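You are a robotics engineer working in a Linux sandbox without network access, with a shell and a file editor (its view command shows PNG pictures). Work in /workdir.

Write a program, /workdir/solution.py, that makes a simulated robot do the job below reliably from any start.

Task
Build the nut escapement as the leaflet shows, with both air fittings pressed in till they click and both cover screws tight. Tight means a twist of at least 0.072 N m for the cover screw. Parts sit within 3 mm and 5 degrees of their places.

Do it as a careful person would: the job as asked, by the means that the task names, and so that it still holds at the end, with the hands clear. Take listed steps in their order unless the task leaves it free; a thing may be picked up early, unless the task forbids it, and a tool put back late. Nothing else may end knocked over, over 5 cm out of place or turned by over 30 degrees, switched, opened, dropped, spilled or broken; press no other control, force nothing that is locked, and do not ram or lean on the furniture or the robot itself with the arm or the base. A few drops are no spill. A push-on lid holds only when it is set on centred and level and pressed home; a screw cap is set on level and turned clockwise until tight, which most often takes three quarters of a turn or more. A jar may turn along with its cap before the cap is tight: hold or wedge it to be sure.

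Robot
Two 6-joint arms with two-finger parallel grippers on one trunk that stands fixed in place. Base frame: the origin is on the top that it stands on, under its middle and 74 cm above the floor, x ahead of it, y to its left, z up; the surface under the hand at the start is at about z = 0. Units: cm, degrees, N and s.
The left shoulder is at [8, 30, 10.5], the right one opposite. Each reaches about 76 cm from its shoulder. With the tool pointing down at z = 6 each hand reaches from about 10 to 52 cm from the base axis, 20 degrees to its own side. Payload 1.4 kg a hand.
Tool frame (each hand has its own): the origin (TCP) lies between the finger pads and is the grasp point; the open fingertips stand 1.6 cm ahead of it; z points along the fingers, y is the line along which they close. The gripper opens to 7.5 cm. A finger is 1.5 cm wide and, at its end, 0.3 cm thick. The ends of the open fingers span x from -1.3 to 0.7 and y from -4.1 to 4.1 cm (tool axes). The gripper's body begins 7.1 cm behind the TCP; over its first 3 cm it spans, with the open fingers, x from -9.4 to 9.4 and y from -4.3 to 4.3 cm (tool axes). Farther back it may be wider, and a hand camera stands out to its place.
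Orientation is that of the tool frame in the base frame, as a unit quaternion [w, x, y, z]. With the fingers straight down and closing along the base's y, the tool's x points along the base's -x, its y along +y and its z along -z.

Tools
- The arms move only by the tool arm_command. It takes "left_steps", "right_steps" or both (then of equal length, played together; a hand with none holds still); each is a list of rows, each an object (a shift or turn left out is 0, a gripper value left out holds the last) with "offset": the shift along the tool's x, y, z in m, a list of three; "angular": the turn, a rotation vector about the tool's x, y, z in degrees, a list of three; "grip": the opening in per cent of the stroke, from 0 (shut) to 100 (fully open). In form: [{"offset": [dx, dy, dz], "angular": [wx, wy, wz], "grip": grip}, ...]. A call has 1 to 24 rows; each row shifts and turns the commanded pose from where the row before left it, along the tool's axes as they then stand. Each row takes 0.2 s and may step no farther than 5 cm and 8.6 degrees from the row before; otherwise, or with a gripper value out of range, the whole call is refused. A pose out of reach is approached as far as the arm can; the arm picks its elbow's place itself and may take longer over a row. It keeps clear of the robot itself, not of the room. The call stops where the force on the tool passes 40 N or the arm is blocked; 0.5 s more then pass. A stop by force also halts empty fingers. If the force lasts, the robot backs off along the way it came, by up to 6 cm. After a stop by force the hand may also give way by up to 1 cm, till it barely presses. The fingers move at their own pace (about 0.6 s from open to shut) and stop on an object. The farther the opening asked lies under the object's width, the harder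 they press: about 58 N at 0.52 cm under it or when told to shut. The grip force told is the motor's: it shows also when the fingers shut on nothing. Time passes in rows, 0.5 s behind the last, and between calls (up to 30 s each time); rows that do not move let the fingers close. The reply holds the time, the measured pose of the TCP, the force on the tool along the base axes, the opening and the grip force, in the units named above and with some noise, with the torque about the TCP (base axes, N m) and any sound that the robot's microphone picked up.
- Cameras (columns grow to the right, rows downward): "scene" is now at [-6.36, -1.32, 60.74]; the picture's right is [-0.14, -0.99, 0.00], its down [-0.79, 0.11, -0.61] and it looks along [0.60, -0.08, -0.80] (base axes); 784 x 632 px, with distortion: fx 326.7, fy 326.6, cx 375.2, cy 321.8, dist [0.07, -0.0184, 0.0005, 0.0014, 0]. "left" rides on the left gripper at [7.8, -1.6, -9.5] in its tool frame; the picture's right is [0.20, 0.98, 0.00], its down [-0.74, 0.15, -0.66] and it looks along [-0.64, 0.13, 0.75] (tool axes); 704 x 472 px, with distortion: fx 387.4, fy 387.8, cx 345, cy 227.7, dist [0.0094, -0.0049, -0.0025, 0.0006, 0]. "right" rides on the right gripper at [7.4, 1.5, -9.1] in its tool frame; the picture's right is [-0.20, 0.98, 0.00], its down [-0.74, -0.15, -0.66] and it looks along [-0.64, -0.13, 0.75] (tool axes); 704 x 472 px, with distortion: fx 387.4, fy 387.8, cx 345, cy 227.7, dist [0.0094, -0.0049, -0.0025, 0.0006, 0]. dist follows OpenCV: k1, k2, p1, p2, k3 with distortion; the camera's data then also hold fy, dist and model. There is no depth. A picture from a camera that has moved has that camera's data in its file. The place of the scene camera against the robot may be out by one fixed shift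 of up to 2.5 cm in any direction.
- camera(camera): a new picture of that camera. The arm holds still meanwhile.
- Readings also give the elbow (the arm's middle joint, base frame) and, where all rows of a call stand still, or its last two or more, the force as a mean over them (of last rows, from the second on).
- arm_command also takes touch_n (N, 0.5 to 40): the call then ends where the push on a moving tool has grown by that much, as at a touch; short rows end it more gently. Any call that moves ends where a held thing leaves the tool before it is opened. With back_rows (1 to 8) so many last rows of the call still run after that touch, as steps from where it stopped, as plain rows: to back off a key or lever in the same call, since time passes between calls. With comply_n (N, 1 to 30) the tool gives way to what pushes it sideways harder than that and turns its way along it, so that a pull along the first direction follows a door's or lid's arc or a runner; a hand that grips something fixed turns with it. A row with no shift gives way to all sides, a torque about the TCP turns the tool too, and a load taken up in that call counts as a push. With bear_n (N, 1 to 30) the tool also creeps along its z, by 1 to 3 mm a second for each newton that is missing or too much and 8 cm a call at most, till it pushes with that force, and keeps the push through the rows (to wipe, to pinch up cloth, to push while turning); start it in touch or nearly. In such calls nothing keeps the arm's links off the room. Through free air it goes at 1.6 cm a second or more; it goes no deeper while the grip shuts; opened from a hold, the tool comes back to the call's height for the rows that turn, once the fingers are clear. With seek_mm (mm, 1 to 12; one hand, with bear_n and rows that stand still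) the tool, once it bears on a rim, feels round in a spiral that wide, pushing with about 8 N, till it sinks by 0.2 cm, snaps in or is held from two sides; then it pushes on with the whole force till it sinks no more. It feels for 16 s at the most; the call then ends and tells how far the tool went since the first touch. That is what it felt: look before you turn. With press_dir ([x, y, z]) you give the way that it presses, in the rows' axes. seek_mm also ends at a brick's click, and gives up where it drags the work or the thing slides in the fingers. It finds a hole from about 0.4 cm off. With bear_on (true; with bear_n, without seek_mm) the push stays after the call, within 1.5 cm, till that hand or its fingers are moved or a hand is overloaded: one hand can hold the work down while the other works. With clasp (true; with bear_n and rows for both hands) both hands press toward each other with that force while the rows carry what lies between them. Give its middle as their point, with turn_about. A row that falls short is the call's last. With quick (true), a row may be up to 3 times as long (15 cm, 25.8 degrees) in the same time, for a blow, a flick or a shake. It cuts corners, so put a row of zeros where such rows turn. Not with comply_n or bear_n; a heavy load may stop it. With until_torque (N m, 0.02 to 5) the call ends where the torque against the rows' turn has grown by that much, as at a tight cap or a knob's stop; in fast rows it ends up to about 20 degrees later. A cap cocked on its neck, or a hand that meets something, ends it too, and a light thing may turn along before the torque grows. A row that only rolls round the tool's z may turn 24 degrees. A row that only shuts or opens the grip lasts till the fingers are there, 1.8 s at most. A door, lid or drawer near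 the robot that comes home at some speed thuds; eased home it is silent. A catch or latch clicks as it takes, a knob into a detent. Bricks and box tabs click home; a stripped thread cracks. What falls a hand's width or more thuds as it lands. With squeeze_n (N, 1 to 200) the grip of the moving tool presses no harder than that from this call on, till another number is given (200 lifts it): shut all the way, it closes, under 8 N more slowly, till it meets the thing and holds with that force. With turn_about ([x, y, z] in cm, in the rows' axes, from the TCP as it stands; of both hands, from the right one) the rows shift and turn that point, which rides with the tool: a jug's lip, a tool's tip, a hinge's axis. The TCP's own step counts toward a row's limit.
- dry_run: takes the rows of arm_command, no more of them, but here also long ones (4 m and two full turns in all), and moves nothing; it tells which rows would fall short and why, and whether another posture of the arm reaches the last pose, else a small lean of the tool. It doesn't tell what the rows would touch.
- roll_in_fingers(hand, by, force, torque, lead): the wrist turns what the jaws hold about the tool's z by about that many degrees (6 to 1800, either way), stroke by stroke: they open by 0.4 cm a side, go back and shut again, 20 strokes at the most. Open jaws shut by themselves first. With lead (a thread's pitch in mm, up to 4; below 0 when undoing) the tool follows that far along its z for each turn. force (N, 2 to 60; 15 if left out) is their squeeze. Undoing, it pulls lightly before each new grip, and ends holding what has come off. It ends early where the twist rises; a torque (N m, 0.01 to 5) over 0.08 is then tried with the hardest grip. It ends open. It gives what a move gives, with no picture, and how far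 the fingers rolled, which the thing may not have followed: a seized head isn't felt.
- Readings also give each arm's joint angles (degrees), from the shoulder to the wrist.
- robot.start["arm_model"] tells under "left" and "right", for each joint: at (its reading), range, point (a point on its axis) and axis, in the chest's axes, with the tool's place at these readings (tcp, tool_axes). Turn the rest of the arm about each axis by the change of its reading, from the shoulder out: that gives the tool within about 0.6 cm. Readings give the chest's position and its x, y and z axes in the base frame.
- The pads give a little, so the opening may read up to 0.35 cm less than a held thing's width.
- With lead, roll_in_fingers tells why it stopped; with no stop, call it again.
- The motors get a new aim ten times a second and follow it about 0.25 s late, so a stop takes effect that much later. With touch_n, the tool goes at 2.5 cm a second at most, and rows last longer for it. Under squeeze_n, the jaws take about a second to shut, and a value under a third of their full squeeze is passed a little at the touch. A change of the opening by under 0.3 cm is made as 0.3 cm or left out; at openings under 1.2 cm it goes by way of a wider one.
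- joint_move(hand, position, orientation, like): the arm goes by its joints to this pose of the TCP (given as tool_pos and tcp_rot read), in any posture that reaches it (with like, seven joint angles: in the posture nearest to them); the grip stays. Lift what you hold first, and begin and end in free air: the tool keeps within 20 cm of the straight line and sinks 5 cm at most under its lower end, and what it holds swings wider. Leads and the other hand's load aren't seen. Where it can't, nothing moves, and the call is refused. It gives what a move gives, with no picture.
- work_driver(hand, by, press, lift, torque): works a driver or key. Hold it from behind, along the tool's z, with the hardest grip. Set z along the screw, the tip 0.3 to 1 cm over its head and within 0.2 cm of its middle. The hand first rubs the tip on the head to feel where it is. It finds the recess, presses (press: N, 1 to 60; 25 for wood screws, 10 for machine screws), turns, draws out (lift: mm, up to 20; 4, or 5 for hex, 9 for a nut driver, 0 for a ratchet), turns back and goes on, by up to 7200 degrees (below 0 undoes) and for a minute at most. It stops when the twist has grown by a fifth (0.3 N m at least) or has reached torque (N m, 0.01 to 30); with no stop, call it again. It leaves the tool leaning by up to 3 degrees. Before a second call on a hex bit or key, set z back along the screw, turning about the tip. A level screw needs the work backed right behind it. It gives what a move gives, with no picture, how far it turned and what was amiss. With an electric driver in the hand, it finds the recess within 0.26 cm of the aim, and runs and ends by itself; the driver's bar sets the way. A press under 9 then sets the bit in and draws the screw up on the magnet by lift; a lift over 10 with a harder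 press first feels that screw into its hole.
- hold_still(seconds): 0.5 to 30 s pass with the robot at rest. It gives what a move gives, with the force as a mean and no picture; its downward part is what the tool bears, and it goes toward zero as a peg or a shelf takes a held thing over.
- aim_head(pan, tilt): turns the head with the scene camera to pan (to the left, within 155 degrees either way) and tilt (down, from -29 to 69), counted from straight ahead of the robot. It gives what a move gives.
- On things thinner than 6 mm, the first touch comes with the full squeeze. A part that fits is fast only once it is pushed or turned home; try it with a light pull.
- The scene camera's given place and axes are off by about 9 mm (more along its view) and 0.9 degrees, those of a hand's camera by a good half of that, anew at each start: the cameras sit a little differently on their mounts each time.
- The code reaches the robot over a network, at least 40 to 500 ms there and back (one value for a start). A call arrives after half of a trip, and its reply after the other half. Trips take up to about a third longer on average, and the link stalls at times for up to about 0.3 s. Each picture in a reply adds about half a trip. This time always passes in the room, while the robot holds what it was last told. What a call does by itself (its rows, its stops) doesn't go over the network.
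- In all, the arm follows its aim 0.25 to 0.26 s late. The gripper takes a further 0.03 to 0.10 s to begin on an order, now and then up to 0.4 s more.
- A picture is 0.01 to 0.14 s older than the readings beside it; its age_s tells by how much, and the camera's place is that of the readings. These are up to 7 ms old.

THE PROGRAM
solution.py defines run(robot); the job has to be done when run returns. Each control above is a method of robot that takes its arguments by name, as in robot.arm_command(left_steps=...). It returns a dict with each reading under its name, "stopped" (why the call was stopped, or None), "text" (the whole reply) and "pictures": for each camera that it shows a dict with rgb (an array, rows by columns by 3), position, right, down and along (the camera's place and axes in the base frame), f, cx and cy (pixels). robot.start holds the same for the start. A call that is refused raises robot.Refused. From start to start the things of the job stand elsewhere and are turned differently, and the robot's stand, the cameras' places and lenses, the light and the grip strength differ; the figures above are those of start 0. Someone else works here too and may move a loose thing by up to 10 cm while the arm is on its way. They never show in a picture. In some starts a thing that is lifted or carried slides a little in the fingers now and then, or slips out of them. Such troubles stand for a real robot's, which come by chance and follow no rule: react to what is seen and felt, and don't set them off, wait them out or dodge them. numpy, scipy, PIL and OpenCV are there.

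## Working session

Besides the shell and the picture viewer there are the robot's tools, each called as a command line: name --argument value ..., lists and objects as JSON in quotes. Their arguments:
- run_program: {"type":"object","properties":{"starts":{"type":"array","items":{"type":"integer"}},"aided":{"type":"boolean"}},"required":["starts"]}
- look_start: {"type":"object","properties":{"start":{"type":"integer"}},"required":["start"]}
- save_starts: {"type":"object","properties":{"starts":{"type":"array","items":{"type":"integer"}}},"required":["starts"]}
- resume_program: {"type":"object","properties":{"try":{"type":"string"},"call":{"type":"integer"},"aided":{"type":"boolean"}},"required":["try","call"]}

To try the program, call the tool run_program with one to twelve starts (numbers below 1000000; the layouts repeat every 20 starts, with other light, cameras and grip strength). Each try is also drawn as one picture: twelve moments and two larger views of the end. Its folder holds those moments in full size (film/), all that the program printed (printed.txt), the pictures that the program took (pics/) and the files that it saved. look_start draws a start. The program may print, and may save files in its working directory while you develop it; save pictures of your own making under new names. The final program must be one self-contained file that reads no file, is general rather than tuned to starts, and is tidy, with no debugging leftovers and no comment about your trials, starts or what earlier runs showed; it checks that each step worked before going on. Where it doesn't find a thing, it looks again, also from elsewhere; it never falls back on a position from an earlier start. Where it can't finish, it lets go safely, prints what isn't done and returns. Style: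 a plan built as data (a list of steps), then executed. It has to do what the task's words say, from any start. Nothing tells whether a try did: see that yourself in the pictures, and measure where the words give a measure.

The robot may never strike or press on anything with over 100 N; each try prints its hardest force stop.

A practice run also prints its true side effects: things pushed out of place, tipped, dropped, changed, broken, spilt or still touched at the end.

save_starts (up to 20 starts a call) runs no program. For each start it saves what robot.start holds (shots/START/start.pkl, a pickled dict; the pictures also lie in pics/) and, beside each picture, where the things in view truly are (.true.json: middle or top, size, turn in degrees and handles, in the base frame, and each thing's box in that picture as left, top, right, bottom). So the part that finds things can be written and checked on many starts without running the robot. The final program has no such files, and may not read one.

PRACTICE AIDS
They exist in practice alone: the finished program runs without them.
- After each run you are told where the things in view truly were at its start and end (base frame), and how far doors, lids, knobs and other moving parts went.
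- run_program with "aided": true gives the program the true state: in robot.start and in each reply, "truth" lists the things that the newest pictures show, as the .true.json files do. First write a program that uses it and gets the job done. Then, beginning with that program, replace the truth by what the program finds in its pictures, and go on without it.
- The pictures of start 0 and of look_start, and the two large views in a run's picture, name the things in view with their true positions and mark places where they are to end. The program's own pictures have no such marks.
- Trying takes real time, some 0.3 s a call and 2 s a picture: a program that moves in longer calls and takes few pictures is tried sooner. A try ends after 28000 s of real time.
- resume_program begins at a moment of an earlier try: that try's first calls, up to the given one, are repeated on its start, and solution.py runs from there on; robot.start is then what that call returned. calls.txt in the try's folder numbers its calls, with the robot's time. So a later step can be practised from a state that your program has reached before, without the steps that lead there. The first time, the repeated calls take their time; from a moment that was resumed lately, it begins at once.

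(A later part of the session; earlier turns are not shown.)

```bash
cd /workdir/dev; cat e_world.py
```

```text
from c_vision import *
from d_arm import *


# ---------------------------------------------------------------------------
# The things of the job
# ---------------------------------------------------------------------------

UPRIGHT, ON_REST = np.eye(4), shift(z=1.2)
ON_SIDE = [turn(axis, angle) for axis in (Y, X) for angle in (90, -90)]


def raised(poses, height):
    return shift(z=height) @ poses


def lying(shape, tipped):
    return shift(z=-apply(tipped, shape.corners)[:, 2].min()) @ tipped


def in_stance(shape, placed, stance):
    """The pose in that stance that is most like the given one."""
    middle = apply(placed, shape.middle)
    return flat(*middle[:2], yaw=yaw_of(placed @ inverse(stance))) @ shift(*-apply(stance, shape.middle)[:2]) @ stance


def within(point, reach):
    return lambda spot, margin: norm((spot - point)[:2]) < reach + margin


class Thing:
    """'period' is the turn about its own z that changes nothing. 'stances' are its usual ways to lie, 'tips' rare ones.
    It is 'confirmed' once seen from close by, and 'sure' if that was clear or from two sides. 'misses' are the spots
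    where it seemed to be and wasn't."""

    def __init__(self, name, shape, period, stances=(UPRIGHT,), tips=(), stands=True, weight=0.0):
        self.name, self.shape, self.period, self.stands, self.weight = name, shape, period, stands, weight
        self.stances, self.odd_stances = stances, [lying(shape, tip) for tip in tips]
        self.stable = [UPRIGHT] * stands + [stance for stance in (*stances, *self.odd_stances) if tilt_of(stance) > 80]
        self.pose, self.stance, self.last_spot, self.on_base = None, None, None, None
        self.confirmed, self.sure, self.lifted, self.seen_from, self.misses = False, False, False, None, []

    @property
    def fitted(self):
        return self.on_base is not None

    @property
    def middle(self):
        return apply(self.pose, self.shape.middle)

    @property
    def spot(self):
        """Where it is or was last known to be, if anywhere."""
        return self.last_spot if self.pose is None else self.middle

    @property
    def top(self):
        return apply(self.pose, self.shape.corners)[:, 2].max()

    def guess(self):
        """The pose, set exactly into the stance that it has; a round thing that lies anyhow is rolled like its stance."""
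        if self.stance is None and self.period <= 60 and tilt_of(self.pose) > 45:
            return max((self.pose @ turn(Z, angle) for angle in range(0, 360, self.period)), key=lambda rolled: rolled[2, 1])
        return self.pose if self.stance is None else in_stance(self.shape, self.pose, self.stance)

    def nearest_turn(self, placed, other):
        """Of the poses that are as good for it as 'placed', the one most like the other."""
        turns = [placed @ turn(Z, angle) for angle in range(0, 360, self.period if self.period > 60 else 1)]
        return max(turns, key=lambda turned: np.trace(turned[:3, :3].T @ other[:3, :3]))

    def sink(self, base, depth):
        self.on_base = shift(z=-depth) @ self.on_base
        self.pose = base.pose @ self.on_base

    def forget(self):
        self.last_spot, self.pose, self.on_base = self.spot, None, None
        self.confirmed, self.sure, self.seen_from = False, False, None

    def reject(self, times):
        self.misses += [self.middle] * times if self.pose is not None else []
        self.forget()

    def missed(self, spot, margin=0.0):
        """How often it has been looked for in vain at that spot."""
        return sum(within(each, 3.0)(spot, -margin) for each in self.misses)


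def make_things():
    """Large and boldly coloured things come first, so that they can't be taken for the small ones."""
    rail, fitting, screw = strip_shape(1.5, 0.97, [0], "grey"), fitting_shape(), screw_shape()
    on_flat, leaning = [lying(fitting, turn(X, 88))], [turn(Y, angle) for angle in (-11, 11, -22, 22)]
    things = [Thing("base", base_shape(), 360),
              Thing("leaflet", leaflet_shape(), 360),
              Thing("guide", guide_shape(), 180, tips=ON_SIDE[:1]),
              Thing("driver", driver_shape(), 360),
              Thing("plate", strip_shape(4.8, 0.77, span(1.65), "brass"), 180, (ON_REST, UPRIGHT), leaning[:1], weight=3.9),
              Thing("stand", stand_shape(), 360),
              Thing("holder", holder_shape(), 180),
              Thing("first rail", rail, 180, (ON_REST, UPRIGHT), ON_SIDE[2:3] + leaning[:1], weight=1.0),
              Thing("second rail", rail, 180, (ON_REST, UPRIGHT), ON_SIDE[2:3] + leaning[:1], weight=1.0),
              Thing("cover", cover_shape(), 360, (UPRIGHT, ON_REST), leaning + [turn(X, 15), turn(X, -15)]),
              Thing("plate rest", rest_shape(15.0), 180),
              Thing("cover rest", rest_shape(6.0), 180),
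              Thing("shuttle", shuttle_shape(), 360, tips=ON_SIDE[:2]),
              Thing("cylinder", cylinder_shape(), 360, tips=ON_SIDE[:2]),
              Thing("sensor", sensor_shape(), 60, tips=[turn(X, 92)]),
              Thing("first fitting", fitting, 60, on_flat, stands=False),
              Thing("second fitting", fitting, 60, on_flat, stands=False),
              Thing("first screw", screw, 10, [], [UPRIGHT, turn(X, 87)]),
              Thing("second screw", screw, 10, [], [UPRIGHT, turn(X, 87)])]
    return {thing.name: thing for thing in things}


def arm_shape(arm, with_hand):
    """The mount and the links of an arm in the base frame, on the large side."""
    x, y, z = arm.shoulder
    joints = [frame[:3, 3] for frame in link_frames(arm.shoulder, arm.links())]
    shape = Shape().box((x - 4.5, x + 4.5), (y - 11, y + 11), (0, 0.5), "dark").rod((x, y, 0), (x, y, z + 5), 6.0, "dark")
    for a, b, radius in zip(joints[1:3 + with_hand], joints[2:5], (5.0, 5.5, 4.5)):
        for start, end in itertools.pairwise(np.linspace(a - 3 * unit(b - a), b + 4 * unit(b - a), 4)):
            shape.rod(start, end, radius, "dark")
    return shape.add(hand_shape(round(arm.opening, 1)), arm.true_pose()) if with_hand else shape


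# ---------------------------------------------------------------------------
# Keeping track of where the things are
# ---------------------------------------------------------------------------

GRIPPER_BODY_ROW = 385
NEAR = 11.0
LEVEL = spread_of(0.6, 0.6, 0.05, 0.35, 0.35, 6.0)
LOOSE = spread_of(0.6, 0.6, 0.6, 6.0, 6.0, 6.0)
ANYHOW = spread_of(0.8, 0.8, 0.8, 13.0, 13.0, 8.0)
PROPPED = spread_of(0.4, 0.4, 0.06, 3.0, 3.0, 6.0)
FIXED = spread_of(0.03, 0.03, 0.03, 0.1, 0.1, 0.08)
SHAFT = np.linspace((-2.0, 0.0, 1.55), (12.0, 0.0, 1.55), 15)
LEVELS = (0.5, 1.2, 1.8, 2.6, 3.5, 4.4)
TABLE = np.stack(np.meshgrid(np.arange(-2.0, 66.0), np.arange(-75.0, 76.0), [0.0], indexing="ij"), axis=-1)[:, :, 0]


class Shot:
    """A picture from an arm's camera or, with no arm, from the scene camera."""

    def __init__(self, data, mat, errors, arms, arm=None):
        self.picture, self.errors, self.arm, self.stated = Picture(data, mat), errors, arm, stated_pose(data)
        self.screens = []
        if arm:
            self.links, self.picture.blind[GRIPPER_BODY_ROW:] = arm.links(), 1
            self.screens.append((jaws_shape(round(arm.opening, 2)), inverse(arm.camera)))
            if arm.held:
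                self.screens.append((arm.held.thing.shape, inverse(arm.camera) @ arm.held.pose))
        for other in arms:
            self.picture.blind |= self.picture.silhouette(arm_shape(other, other is not arm), inverse(self.camera()), 2)
        self.blind = np.max([self.picture.blind] + [self.picture.silhouette(*screen, 2) for screen in self.screens], axis=0)
        self.slopes = errors.slopes(self.camera)

    def camera(self, values=None):
        values = self.errors.values if values is None else values
        if self.arm:
            return self.arm.true_pose(self.links, values) @ self.arm.camera
        return self.stated @ from_twist(values[ERRORS["scene"]])


class Sighting:
    """The fit of a shape that should lie at the guess, give or take the freedom and the errors."""

    def __init__(self, shot, view, guess, freedom, tries=1, start=None, stance=None, is_base=False):
        self.shot, self.view, self.stance, back = shot, view, stance, inverse(shot.camera())
        self.expected = back @ guess
        self.slopes = -carrier(self.expected) @ shot.slopes
        if is_base:
            self.slopes[:, ERRORS["base"]] = np.eye(6)[:, [0, 1, 5]]
        self.prior = self.slopes @ shot.errors.spread @ self.slopes.T + freedom
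        if start is None:
            self.match = best_fit([view], self.expected, self.prior, tries)
        else:
            self.match = fit([view], back @ start, self.expected, self.prior, 0.5 * view.scale(back @ start))
        self.change = twist_of(inverse(self.expected) @ self.match.seen)
        self.inner, self.outer, self.palest = view.colouring(self.match.seen)
        self.near = view.scale(self.match.seen) > NEAR
        self.score = 0.55 * self.match.support + 0.33 * self.inner + 0.12 * self.outer
        self.merit = self.score * (0.75 + 0.25 * self.match.in_sight)
        coloured = self.inner > 0.4 and (not shot.arm or self.palest > (0.2 if self.near else 0.1))
        self.good = self.score > 0.68 and self.match.support > 0.6 and self.match.in_sight > 0.3 and coloured
        self.clear = self.good and self.score > 0.76 and self.match.support > (0.83 if view.shape.radius > 3 else 0.7)

    @property
    def pose(self):
        return self.shot.camera() @ self.match.seen

    def teach(self):
        self.shot.errors.update(self.slopes, self.prior, self.change, self.match.spread)


def planar(freedom, placed):
    """A spread that is told along the table's axes, in the axes of a thing placed so."""
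    return carried(freedom, pose(matrix=placed[:3, :3]))


class World:
    def __init__(self, robot):
        self.robot, self.errors, self.things = robot, Errors(), make_things()
        self.arms = [Arm(robot, side, self.errors) for side in ("left", "right")]
        self.base, self.leaflet, self.base_anchor = self.things["base"], self.things["leaflet"], None
        self.holder, self.screws = self.things["holder"], [self.things["first screw"], self.things["second screw"]]
        self.mats = {name: mat_tone(data["rgb"]) for name, data in robot.start["pictures"].items()}
        self.bare = np.zeros(TABLE.shape[:2], bool)

    def known(self, *without):
        return [thing for thing in self.things.values() if thing.pose is not None and thing not in without]

    def view(self, shot, thing, placed, *without):
        back = inverse(shot.camera())
        eye, middle = shot.camera()[:3, 3], apply(placed, thing.shape.middle)
        screens = [(other.shape, back @ other.pose) for other in self.known(thing, *without)
                   if norm(np.cross(other.middle - eye, unit(middle - eye))) < other.shape.radius + thing.shape.radius]
        return View(shot.picture, thing.shape, shot.screens + screens)

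    def taken(self, shot, *without):
        back = inverse(shot.camera())
        layers = [shot.picture.silhouette(thing.shape, back @ thing.pose, 1) for thing in self.known(*without)]
        return np.max(layers + [shot.blind], axis=0)

    def outlines(self, shot, thing):
        """Marks the edges of the other things."""
        back, layer = inverse(shot.camera()), np.zeros_like(shot.blind)
        for other in self.known(thing):
            view = self.view(shot, other, other.pose, thing)
            for pixel in view.edges(back @ other.pose)[2]:
                cv2.circle(layer, np.round(pixel).astype(int).tolist(), 1 + round(0.12 * view.scale(back @ other.pose)), 1, -1)
        return layer

    def map_table(self, shot):
        """Notes where the picture shows the bare mat."""
        points = apply(inverse(shot.camera()), TABLE.reshape(-1, 3))
        pixels = shot.picture.project(points)
        shown = shot.picture.shows(pixels) & (shot.picture.at(shot.blind, pixels) == 0) & (points[:, 2] > 0.3 * np.linalg.norm(points, axis=1))
        bare = shot.picture.at(shot.picture.colours[COLOUR_INDEX["mat"]], pixels) > 0.3
        shown &= bare | (shot.picture.at(self.taken(shot), pixels) == 0)
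        self.bare = np.where(shown, bare, self.bare.ravel()).reshape(self.bare.shape)

    @property
    def sides(self):
        """How far the mat reaches to the right and to the left, where it meets the wall."""
        ys = TABLE[0, self.bare.sum(axis=0) > 10, 1]
        return ys.min(initial=-45.0), ys.max(initial=60.0)

    def on_table(self, spot, margin):
        right, left = self.sides
        return 3 - margin < spot[0] < 68 + margin and right + 3 - margin < spot[1] < left - 3 + margin

    def gaps(self, thing, placed):
        """How far each point of a thing placed so is from the table and the other things."""
        points = apply(placed, thing.shape.skin[0])
        others = [other for other in self.known(thing) if norm(other.middle - points[0]) < other.shape.radius + 2 * thing.shape.radius]
        return np.min([points[:, 2] + 0.3] + [other.shape.gap(apply(inverse(other.pose), points)) for other in others], axis=0)

    def clashes(self, thing, sighting):
        """Whether the sighting puts the thing partly inside another."""
        placed = sighting.pose if sighting.stance is None else in_stance(thing.shape, sighting.pose, sighting.stance)
        return (self.gaps(thing, placed) < -0.25).mean() > 0.1

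    def is_screw(self, sighting):
        """The driver's shaft looks like a screw's shank, so a screw has to show its head and lie away from that."""
        seen, eye, driver = sighting.match.seen, sighting.shot.camera()[:3, 3], self.things["driver"]
        head = fit([View(sighting.shot.picture, screw_head_shape(), sighting.view.screens)], seen, seen, FIXED, 1.5)
        ray = unit(apply(sighting.pose, sighting.view.shape.middle) - eye)
        apart = driver.pose is None or np.linalg.norm(np.cross(apply(driver.pose, SHAFT) - eye, ray), axis=1).min() > 1.3
        return apart and head.support > 0.66 and head.count > 15 and sighting.near and sighting.match.in_sight > 0.7 and sighting.score > 0.78

    def believable(self, thing, sighting):
        fresh = sighting.near and sighting.clear or thing.missed(apply(sighting.pose, thing.shape.middle)) < 2
        return (sighting.good and fresh and (thing not in self.screws or self.is_screw(sighting)) and not self.clashes(thing, sighting)
                and sighting.view.borrowed(sighting.match.seen) < (0.6 if sighting.inner * sighting.outer > 0.8 else 0.45))

    def sight(self, shot, thing, guess, stance):
        """Fits a thing in the stance guessed or, where that is clearly better, lying anyhow."""
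        view = self.view(shot, thing, guess)
        best = Sighting(shot, view, guess, LOOSE if stance is None else planar(LEVEL, guess), start=guess, stance=stance)
        if shot.arm and thing.shape.radius > 3 and best.score > 0.5:
            unfit = stance is None or self.clashes(thing, best)
            loose = Sighting(shot, view, best.pose, LOOSE, 4) if unfit or best.score < 0.88 else best
            best = loose if unfit or loose.merit > best.merit + 0.03 else best
        if best.stance is None:
            height = apply(best.pose, thing.shape.middle)[2]
            stance = min((*thing.stances, *thing.stable), key=lambda each: abs(apply(each, thing.shape.middle)[2] - height)
                         + norm(each[2, :3] - best.pose[2, :3]) * (thing.period > 60))
            guess = in_stance(thing.shape, best.pose, stance)
            level = Sighting(shot, view, guess, planar(LEVEL, guess), start=guess, stance=stance)
            if level.merit > best.merit - 0.03 and surprise(level.change, level.prior) < 30 and not self.clashes(thing, level):
                return level
        return best

    def search(self, shot, thing, allowed, stances):
        """The best sighting of a thing in one of the stances on the allowed part of the table, if there is a good one."""
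        search, options = Search(shot.picture, shot.camera(), self.taken(shot, thing), shot.blind), [(0.0, None)]
        for rank, stance in enumerate(stances):
            period = thing.period if tilt_of(stance) < 1 else 360
            for guess in search.candidates(thing.shape, stance, period, allowed, 4):
                sighting = self.sight(shot, thing, guess, None if 3 < tilt_of(stance) < 80 else stance)
                options.append((self.believable(thing, sighting) * (sighting.merit - 0.02 * (rank > 0)), sighting))
        return max(options, key=lambda option: option[0])[1]

    def search_on_top(self, shot, thing, allowed):
        """The best sighting of a thing that has fallen onto others and lies anyhow, if there is a good one."""
        self.locate_base(shot, False)
        unlike, small = [other for other in self.known() if other.shape is not thing.shape], thing.period <= 60
        search, rough = Search(shot.picture, shot.camera(), self.taken(shot, thing, *unlike), shot.blind, self.outlines(shot, thing)), []
        rolled = [lying(thing.shape, turn(X, angle)) for angle in span(38)[:thing.period // 180] if thing.shape.radius > 5.8]
        for level, stance in [*itertools.product(LEVELS, thing.stable), *itertools.product((0.0, 1.8), rolled)]:
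            props = [within(other.middle, other.shape.radius + thing.shape.radius / 2) for other in self.known(thing, self.leaflet)
                     if other.top > level - 0.3 and within(thing.spot, 12.0)(other.middle, other.shape.radius)]

            def propped(spot, margin):
                return allowed(spot, margin) and any(prop(spot, margin) for prop in props)

            for guess in search.candidates(thing.shape, raised(stance, level), thing.period if stance is UPRIGHT else 360, propped, 2 + 3 * small):
                rough.append(Sighting(shot, self.view(shot, thing, guess), guess, planar(PROPPED, guess) if small else LOOSE, start=guess))
        for _ in range(2):
            rough = sorted(rough, key=lambda each: -each.merit - 0.1 * self.believable(thing, each))[:3]
            rough += [Sighting(shot, each.view, each.pose, planar(4 * PROPPED, each.pose) if small else ANYHOW, 10)
                      for each in rough if not each.clear]
        return max((each for each in rough if each.near and (each.clear or each.match.support > 0.77) and self.believable(thing, each)
                    and self.gaps(thing, each.pose).min() < (0.6 if small else 1.0)), key=lambda each: each.merit, default=None)

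    def seek(self, shot, thing, allowed, wanted, best=None):
        """Searches for a thing as it usually lies and, if it is wanted, in rarer and rarer ways till it shows clearly."""
        searches = [(0.02, self.search, thing.stances), (0.06, self.search, thing.odd_stances), (0.04, self.search_on_top)]
        if thing in self.screws and self.in_holder(shot, thing):
            return
        for lead, search, *stances in searches[:1 + wanted * (1 + bool(shot.arm and thing.lifted))]:
            other = None if best and best.clear else search(shot, thing, allowed, *stances)
            if other and not (best and best.merit + lead > other.merit):
                best = other
        if best:
            self.accept(thing, best)
        else:
            thing.reject(wanted or not thing.confirmed)

    def accept(self, thing, sighting):
        if sighting.shot.arm and sighting.stance is not None and sighting.score > 0.85 and thing.shape.radius > 3:
            sighting.teach()
        eye, way = sighting.shot.camera()[:3, 3], 9.0 if thing.pose is None else norm(thing.middle - apply(sighting.pose, thing.shape.middle))
        again = way < 1.2 and thing.seen_from is not None and (thing.sure or norm(eye - thing.seen_from) > 4.0)
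        thing.sure = sighting.near and (again or sighting.clear and sighting.match.in_sight > 0.45 and sighting.stance is not None)
        thing.pose, thing.stance, thing.confirmed = sighting.pose, sighting.stance, sighting.near
        thing.seen_from = eye if sighting.near else None
        if thing.stance is None and thing.period <= 60 and tilt_of(thing.pose) > 60:
            self.bring_to_rest(thing, sighting.shot)
        if thing is self.holder and way > 0.7:
            for screw, hole in zip(self.screws, self.holes()):
                screw.pose = screw.pose if screw.lifted else hole

    def bring_to_rest(self, thing, shot):
        """A picture hardly tells how far off a small thing is; it lies where it first touches something."""
        ray = unit(thing.middle - shot.camera()[:3, 3])
        for placed in (shift(*ray * distance) @ thing.pose for distance in np.arange(-1.0, 1.2, 0.05)):
            if self.gaps(thing, placed).min() < 0.02 or apply(placed, thing.shape.corners)[:, 2].min() < 0:
                thing.pose = placed
                break

    def holes(self):
        return [self.holder.pose @ shift(x, 0, 0.45) for x in span(2.2)]

    def in_holder(self, shot, screw):
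        """Whether the picture shows the screw standing in the holder."""
        if self.holder.pose is not None and self.in_sight(shot, self.holder):
            self.check(shot, self.holder, False)
        if self.holder.pose is not None and shot.arm:
            for hole in sorted(self.holes(), key=lambda each: 0 if screw.spot is None else norm(each[:3, 3] - screw.spot)):
                claimed = any(norm((other.pose - hole)[:3, 3]) < 1.0 for other in self.known(screw) if other in self.screws)
                stands, placed = (False, None) if claimed else self.shows(shot, screw, hole, 0.55)
                if stands:
                    screw.pose, screw.stance, screw.confirmed, screw.sure = placed, None, False, True
                    return True
        return False

    def check(self, shot, thing, wanted=True):
        """Looks whether a thing is still about where it was, and forgets it if not."""
        if thing.fitted:
            return self.locate_base(shot) and self.locate_fitted(shot, thing)
        sighting = self.sight(shot, thing, thing.guess(), thing.stance) if thing.confirmed else None
        self.seek(shot, thing, within(thing.middle, 3.0), wanted, sighting if sighting and self.believable(thing, sighting) else None)

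    def in_sight(self, shot, thing):
        seen = inverse(shot.camera()) @ thing.pose
        view = self.view(shot, thing, thing.pose)
        return view.scale(seen) > NEAR and view.edges(seen)[4] > 0.45

    def missing(self):
        held = [arm.held.thing for arm in self.arms if arm.held]
        return [thing for thing in self.things.values() if thing.pose is None and thing not in held]

    def find(self, shot, things, wanted=None):
        """Searches the whole picture, but from afar not the spots where a closer look has missed the thing."""
        for thing in things:
            def allowed(spot, margin):
                return self.on_table(spot, margin) and bool(shot.arm or not thing.missed(spot, margin))

            if thing is wanted or thing not in self.screws:
                self.seek(shot, thing, allowed, thing is wanted)

    def review(self, shot, wanted=None):
        """Brings what is known of the loose things up to date with a hand camera's picture."""
        for thing in self.known(self.base, self.leaflet):
            if thing is wanted or not (thing.fitted or thing in self.screws) and self.in_sight(shot, thing):
                self.check(shot, thing, thing is wanted)
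        self.find(shot, self.missing(), wanted)
        self.map_table(shot)

    def blank_spots(self):
        """Points to look at: those with the most table about them that is neither bare nor known come first."""
        blank = ~self.bare
        for thing in self.known():
            blank &= np.linalg.norm(TABLE - thing.middle, axis=2) > thing.shape.radius + 1
        spots = [np.array([x, self.base.middle[1] + y, 0.0]) for x in (16, 32, 47) for y in (-36, -18, 0, 18, 36)]
        return sorted(spots, key=lambda spot: -(blank & (np.abs(TABLE - spot).max(axis=2) < 9)).sum())

    # -- The base and what is on it -------------------------------------------

    def anchor_base(self, sighting):
        self.base_anchor = flat(*sighting.pose[:2, 3], yaw=yaw_of(sighting.pose))
        self.errors.values[ERRORS["base"]] = 0.0
        self.errors.loosen("base", (4.0, 4.0, 5.0))
        self.take_base(self.sight_base(sighting.shot, sighting.pose))

    def base_guess(self):
        x, y, yaw = self.errors.values[ERRORS["base"]]
        return self.base_anchor @ flat(x, y, yaw=yaw)

    def sight_base(self, shot, start=None):
        guess = self.base_guess()
        return Sighting(shot, self.view(shot, self.base, guess), guess, FIXED, 1, start, is_base=True)

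    def take_base(self, sighting):
        sighting.teach()
        self.base.pose = sighting.pose if sighting.shot.arm else self.base_guess()
        for thing in self.known():
            thing.pose = self.base.pose @ thing.on_base if thing.fitted else thing.pose

    def locate_base(self, shot, aimed_at=True):
        sighting = self.sight_base(shot)
        if aimed_at and (sighting.match.support < 0.72 or norm(sighting.change[:3]) > 0.8):
            search = Search(shot.picture, shot.camera(), shot.blind, shot.blind)
            starts = search.candidates(self.base.shape, UPRIGHT, 360, within(self.base.middle, 9.0), 4)
            sighting = max([sighting] + [self.sight_base(shot, start) for start in starts], key=lambda each: each.merit)
        found = sighting.match.support > 0.55 if aimed_at else sighting.match.support > 0.75 and sighting.match.in_sight > 0.4
        if found:
            self.take_base(sighting)
        return found

    def locate_fitted(self, shot, thing):
        """Measures where within its play a fitted thing lies."""
        view = self.view(shot, thing, thing.pose)
        match = best_fit([view], inverse(shot.camera()) @ thing.pose, spread_of(0.04, 0.04, 0.02, 0.1, 0.1, 0.5))
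        if match.support > 0.6:
            self.fix(thing, shot.camera() @ match.seen)

    def fix(self, thing, placed):
        thing.pose, thing.on_base = placed, inverse(self.base.pose) @ placed

    def shows(self, shot, thing, seat, least=0.71):
        """Whether the picture shows the thing in that seat, and else where near it; None if it isn't there."""
        view, back = self.view(shot, thing, seat), inverse(shot.camera())
        snug, loose = (best_fit([view], back @ seat, spread, tries) for spread, tries in
                       ((spread_of(0.05, 0.05, 0.03, 0.3, 0.3, 0.6 if thing.period > 60 else 20), 3),
                        (spread_of(0.2, 0.2, 0.6, 4.0, 4.0, 4.0 if thing.period > 60 else 20), 8)))
        if snug.support > max(loose.support - 0.1, least) and norm(twist_of(inverse(back @ seat) @ snug.seen)[:3]) < 0.22:
            return True, shot.camera() @ snug.seen
        return False, shot.camera() @ loose.seen if loose.support > 0.7 and view.colouring(loose.seen)[0] > 0.5 else None

    def sits(self, shot, thing, seats):
        """Whether the picture shows the thing in one of the seats; if so it counts as fitted."""
        seat = seats[0] if thing.pose is None else max(seats, key=lambda each: np.trace(each[:3, :3].T @ thing.pose[:3, :3]))
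        fits, placed = self.shows(shot, thing, seat)
        thing.forget()
        thing.pose, thing.stance, thing.confirmed = placed, None, placed is not None
        if fits:
            self.fix(thing, placed)
        return fits
```

```bash
cd /workdir/dev; cat st.py; cat x_debug.py; cat t53.py; wc -c ../runs/033_start96/printed.txt; ls -la ../runs/033_start96/ | tail -8; ls -la ../runs/033_start99/log.txt ../runs/033_start92/log.txt
```

```text
from dbg import *
from h_run import *
class Rob:
    def __init__(s,start): s.start=start
_start=pickle.load(open('/workdir/shots/0/start.pkl','rb'))
def state(run,n):
    """worker, shot as they were just after look n"""
    d=pickle.load(open(glob.glob(f'/workdir/runs/{run}*')[0]+f'/s{n:03d}.pkl','rb'));s=d['state']
    k=Worker(Rob(_start));w=k.world
    w.errors.values,w.errors.spread,w.base_anchor,w.mats,w.bare=s['values'],s['spread'],s['anchor'],s['mats'],s['bare']
    for n_,(p,st,ob,c,ls,*lf) in s['things'].items():
        t=w.things[n_];t.pose,t.stance,t.on_base,t.confirmed,t.last_spot=p,st,ob,c,ls;t.lifted=bool(lf and lf[0]) or ob is not None
    for a,(q,pl,op,cam,h,sh) in zip(w.arms,s['arms']):
        a.joints,a.play,a.opening,a.camera,a.shoulder=q,pl,op,cam,sh;a.aim=q.copy();a.reading=tool_pose(sh,q)
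        if h:
            g=Grip((0,0,0),X,1);g.__dict__.update(h[3]);a.held=Held(w.things[h[0]],g,h[1]);a.held.settled=h[2]
    pic=dict(d['pic']);pic['rgb']=cv2.imdecode(pic['rgb'],1)
    arm={'left':w.arms[0],'right':w.arms[1]}.get(d['cam'])
    return k,Shot(pic,w.mats[d['cam']],w.errors,w.arms,arm)
import pickle,time,traceback,warnings
np.set_printoptions(suppress=True,linewidth=220,precision=2)
LOG=open('log.txt','w');DBG={'n':0,'items':[],'shot':None,'w':None}
def log(*a):
    w=DBG['w'];t=max(x.reply['time'] for x in w.arms) if w else 0
    print('%6.1f #%d'%(t,DBG['n']),*a,file=LOG,flush=True)
def _flush():
    sh=DBG['shot']
    if sh is None: return
    im=cv2.resize(sh.picture.rgb[:,:,::-1],None,fx=2,fy=2,interpolation=cv2.INTER_CUBIC)
    for k,(view,T) in enumerate(DBG['items']):
        for u in view.edges(T)[2]:
            c=(u+.5)*2-.5;cv2.circle(im,(int(c[0]*16),int(c[1]*16)),12,[(0,255,0),(255,0,255),(0,255,255),(255,255,0)][k%4],-1,cv2.LINE_AA,4)
    if sh.arm: im=cv2.rotate(im,cv2.ROTATE_180)
    cv2.putText(im,str(DBG['n']),(5,28),0,1,(0,255,255),2);cv2.imwrite('o%03d.jpg'%DBG['n'],im,[1,88]);DBG['items']=[];DBG['shot']=None
def wrapm(cls,name,before=None,after=None):
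    f=getattr(cls,name)
    def g(self,*a,**k):
        if before: before(self,*a,**k)
        r=f(self,*a,**k)
        if after: after(r,self,*a,**k)
        return r
    setattr(cls,name,g)
def _state(w):
    return dict(values=w.errors.values.copy(),spread=w.errors.spread.copy(),anchor=w.base_anchor,mats=w.mats,bare=w.bare.copy(),
        things={n:(t.pose,t.stance,t.on_base,t.confirmed,t.last_spot,t.lifted) for n,t in w.things.items()},
        arms=[(a.joints.copy(),a.play,a.opening,a.camera,a.held and (a.held.thing.name,a.held.pose,a.held.settled,a.held.grip.__dict__),a.shoulder) for a in w.arms])
def _look(r,self,arm=None):
    _flush();DBG['n']+=1;DBG['shot']=r;p=r.picture
    d=dict(rgb=cv2.imencode('.png',p.rgb)[1],f=p.focal[0],fy=p.focal[1],cx=p.centre[0],cy=p.centre[1],dist=p.lens,position=r.stated[:3,3],right=r.stated[:3,0],down=r.stated[:3,1],along=r.stated[:3,2])
    pickle.dump(dict(pic=d,cam=arm.side if arm else 'scene',state=_state(self.world)),open('s%03d.pkl'%DBG['n'],'wb'))
wrapm(Worker,'look',after=_look)
def fs(s): return 'sup %.2f in %.2f out %.2f vis %.2f'%(s.match.support,s.inner,s.outer,s.match.in_sight)
def _acc(r,self,th,s):
    if s.shot is DBG['shot']: DBG['items'].append((s.view,s.match.seen))
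    log('  seen',th.name,th.middle,'yaw %.0f tilt %.0f'%(yaw_of(th.pose),tilt_of(th.pose)),fs(s),'loose'*(s.stance is None),'unsure'*bool(s.near and not th.sure))
wrapm(World,'accept',after=_acc)
def _base(r,self,s):
    DBG['items'].append((s.view,s.match.seen));log('  base',s.change,fs(s),'n',s.match.count,'sd',np.sqrt(np.diag(s.match.spread))[:3].round(3).tolist())
wrapm(World,'take_base',after=_base)
wrapm(Thing,'forget',before=lambda self:traceback.extract_stack()[-3].name in('sits','close_on') or log('  forget',self.name))
def _screw(arm,thing):
    c=thing.middle;t=sorted([t for t in arm.reply.get('truth') or () if t['name']=='cover screw'],key=lambda t:norm(c-t['centre']))[:1]
    return [(t['centre'][2],t['yaw']) for t in t]
DBG['screw']=_screw
wrapm(World,'shows',after=lambda r,self,shot,th,seat,*a:th in self.screws and log('  shows',r[0],r[1] is not None and twist_of(inverse(seat)@r[1])))
def tru(th,P,w):
    key=th.name.split()[-1];T=[t for t in DBG.get('truth') or () if t['name'].split()[-1]==key]
    if not T: return ''
    c=apply(P,th.shape.middle);t=min(T,key=lambda t:norm(c-t['centre']));b=w.base.pose
    k=[t for t in DBG['truth0'] if t['name']=='escapement base'];bt=flat(*(k[0]['centre'][:2] if k else b[:2,3]),yaw=k[0]['yaw'] if k else -90)
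    return 'true err %s tilt %.1f/%d'%((apply(inverse(b),c)-apply(inverse(bt),t['centre'])).round(2),tilt_of(P),t['tilt'])
def _meas(r,self,shot):
    DBG['items'].append((r[0],r[1].seen));o=self.__dict__.setdefault('_first',self.settled);c=shift(*-PAD)
    log('  held',self.thing.name,twist_of(c@self.pose@inverse(c@o)),'sup %.2f n %d'%(r[1].support,r[1].count),'open',shot.arm.opening,tru(self.thing,shot.arm.true_pose()@self.pose,DBG['w']))
wrapm(Held,'measure',after=_meas)
def _sits(r,self,shot,th,seats):
    if th.pose is None: return log('SITS',th.name,r)
    T=inverse(shot.camera())@th.pose;v=self.view(shot,th,th.pose);DBG['items'].append((v,T));seat=max(seats,key=lambda e:np.trace(e[:3,:3].T@th.pose[:3,:3]))
    log('SITS',th.name,r,twist_of(inverse(seat)@th.pose),'sup %.2f'%fit([v],T,T,FIXED*.01,1).support)
wrapm(World,'sits',after=_sits)
def _fitted(r,self,shot,th):
    DBG['items'].append((self.view(shot,th,th.pose),inverse(shot.camera())@th.pose));log('  host',th.name,twist_of(th.on_base))
wrapm(World,'locate_fitted',after=_fitted)
def _call(r,self,control,**k):
    DBG['calls']=DBG.get('calls',0)+1
    DBG.setdefault('moves',[]).append((self.side,r['time'],self.aim.copy(),self.joints.copy(),self.held and self.held.thing.name,len(k.get(self.side+'_steps',())),self.force,self.opening))
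    extra=[l for l in r['text'].split('\n') if l and not l.startswith(('left','right','chest','head pan','time','stopped','stops so'))]
    if r['stopped'] or control not in('arm_command','joint_move') or extra: log('  CALL',control,r['stopped'],'|',extra)
wrapm(Arm,'call',after=_call)
wrapm(Arm,'trim',before=lambda self,*a:DBG.update(c0=DBG.get('calls',0)),after=lambda r,self,g,p,t,n=5:log('  trim',bool(r),DBG['calls']-DBG['c0'],self.miss(g,p),*(('bias',self.lag[:,0],'fr',self.lag[:,1]) if not r else ())))
wrapm(Worker,'height_over',after=lambda r,self,arm,seat:DBG.get('hc')!=DBG['calls'] and not DBG.update(hc=DBG['calls']) and log('  height %.2f'%r,'off',twist_of(inverse(seat)@arm.true_pose()@arm.held.pose),'lag',arm.aim-arm.joints,'F',arm.force))
def _nm(r,self,th,*a): log('  plan',th.name,r[0] and (r[0].arm.side,r[0].grip.point,'tilt %.0f'%tilt_of(th.pose@r[0].tool@turn(X,180)),r[0].arm.links_for(th.pose@r[0].tool).round()),r[2],None if r[2] else r[1][:3,3])
wrapm(Planner,'next_move',after=_nm)
wrapm(Worker,'feel_rim',before=lambda self,a,*k:DBG.update(hp=a.held.pose),after=lambda r,self,a,*k:log('  feel',(a.held.pose-DBG['hp'])[:3,3]))
for _n in('put_on','slide_in','close_on','set_down','enter','let_go','recover','sweep','press_in','screw_in'):
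    if hasattr(Worker,_n): wrapm(Worker,_n,before=lambda self,*a,_n=_n,**k:log(_n.upper()))
wrapm(Worker,'close_on',after=lambda r,self,th,g:log('  closed',r,g.arm.opening,g.grip.width))
wrapm(Arm,'meets_robot',after=lambda r,self,T:r and log('  BARRED'))
wrapm(Planner,'better_hold',after=lambda r,self,*a:log('  better_hold',r is not None and r[:3,3]))
wrapm(Worker,'__init__',after=lambda r,self,robot:DBG.update(w=self.world))
wrapm(Setback,'__init__',before=lambda self,m,*a:log('SETBACK',m))
_run=run
def run(robot):
    t0=time.process_time();cam=robot.camera;DBG['truth0']=list(robot.start.get('truth') or ())
    def camera(**k):
        r=cam(**k);DBG['truth']=r.get('truth');DBG['truth0']+=[t for t in r.get('truth') or () if t['name']=='escapement base'];return r
    robot.camera=camera
    try: _run(robot)
    except Exception: log(traceback.format_exc());print(traceback.format_exc()[-600:])
    pickle.dump(DBG.get('moves'),open('moves.pkl','wb'));_flush();w=DBG['w'];print('fitted',sum(t.fitted for t in w.things.values()),'pics',DBG['n'],'cpu %.0f'%(time.process_time()-t0))
# replay the looks up to the plate step with the new world; list sightings with truth
from st import *
from truth import things
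from mock import tname
import sys,re
out=[]
for run in sys.argv[1].split(','):
    d=glob.glob(f'/workdir/runs/025_start{run}')[0];T=things(int(run)%20);L=open(d+'/log.txt').read()
    ns=sorted({int(m) for m in re.findall(r'#(\d+)   seen (?!leaf)',L)});last=int(re.search(r'#(\d+) (CLOSE_ON|SETBACK)',L).group(1))
    sc=[n for n in range(1,12) if pickle.load(open(d+f'/s{n:03d}.pkl','rb'))['cam']=='scene'][-1]
    k0,sh0=state('025_start'+run,sc);k1,_=state('025_start'+run,ns[0]+1);w=k1.world
    for t in w.known(w.base): t.pose=None
    sh0.errors=w.errors;oa=w.accept;acc=[];w.accept=lambda t,s:(acc.append((t,s)),oa(t,s))
    w.find(sh0,w.missing());print(run,'scene missing',[t.name for t in w.missing()])
    for n in range(ns[0]+1,last+1):
        k,sh=state('025_start'+run,n)
        if sh.arm and n in ns:
            w.errors.values,w.errors.spread=k.world.errors.values,k.world.errors.spread;sh.errors=sh.arm.errors=w.errors
            w.review(sh,None)
    print(run,'then missing',[t.name for t in w.missing()])
    for t,s in acc:
        c=apply(s.pose,t.shape.middle);e=min([norm((c-x['centre'])[:2]) for x in T if x['name']==tname(t.name)] or [-1])
        out.append((run,0,bool(s.shot.arm),t.name.split()[-1],e,s.view.scale(s.match.seen),s.match.support,s.inner,s.outer,s.palest,s.match.in_sight,s.view.borrowed(s.match.seen),s.stance is None,c))
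pickle.dump(out,open(f'/workdir/tmp/s53_{sys.argv[1][:2]}.pkl','wb'))
0 ../runs/033_start96/printed.txt
-rw-r--r--   1 agent agent  608200 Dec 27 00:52 s005.pkl
-rw-r--r--   1 agent agent  416937 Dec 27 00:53 s006.pkl
-rw-r--r--   1 agent agent  429345 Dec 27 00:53 s007.pkl
-rw-r--r--   1 agent agent  400393 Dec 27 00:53 s008.pkl
-rw-r--r--   1 agent agent  441175 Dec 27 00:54 s009.pkl
-rw-r--r--   1 agent agent  484181 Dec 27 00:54 s010.pkl
-rw-r--r--   1 agent agent  474692 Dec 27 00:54 s011.pkl
-rw-r--r--   1 agent agent  140191 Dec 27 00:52 solution.py
-rw-r--r-- 1 agent agent 45469 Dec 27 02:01 ../runs/033_start92/log.txt
-rw-r--r-- 1 agent agent 30878 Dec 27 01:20 ../runs/033_start99/log.txt
```

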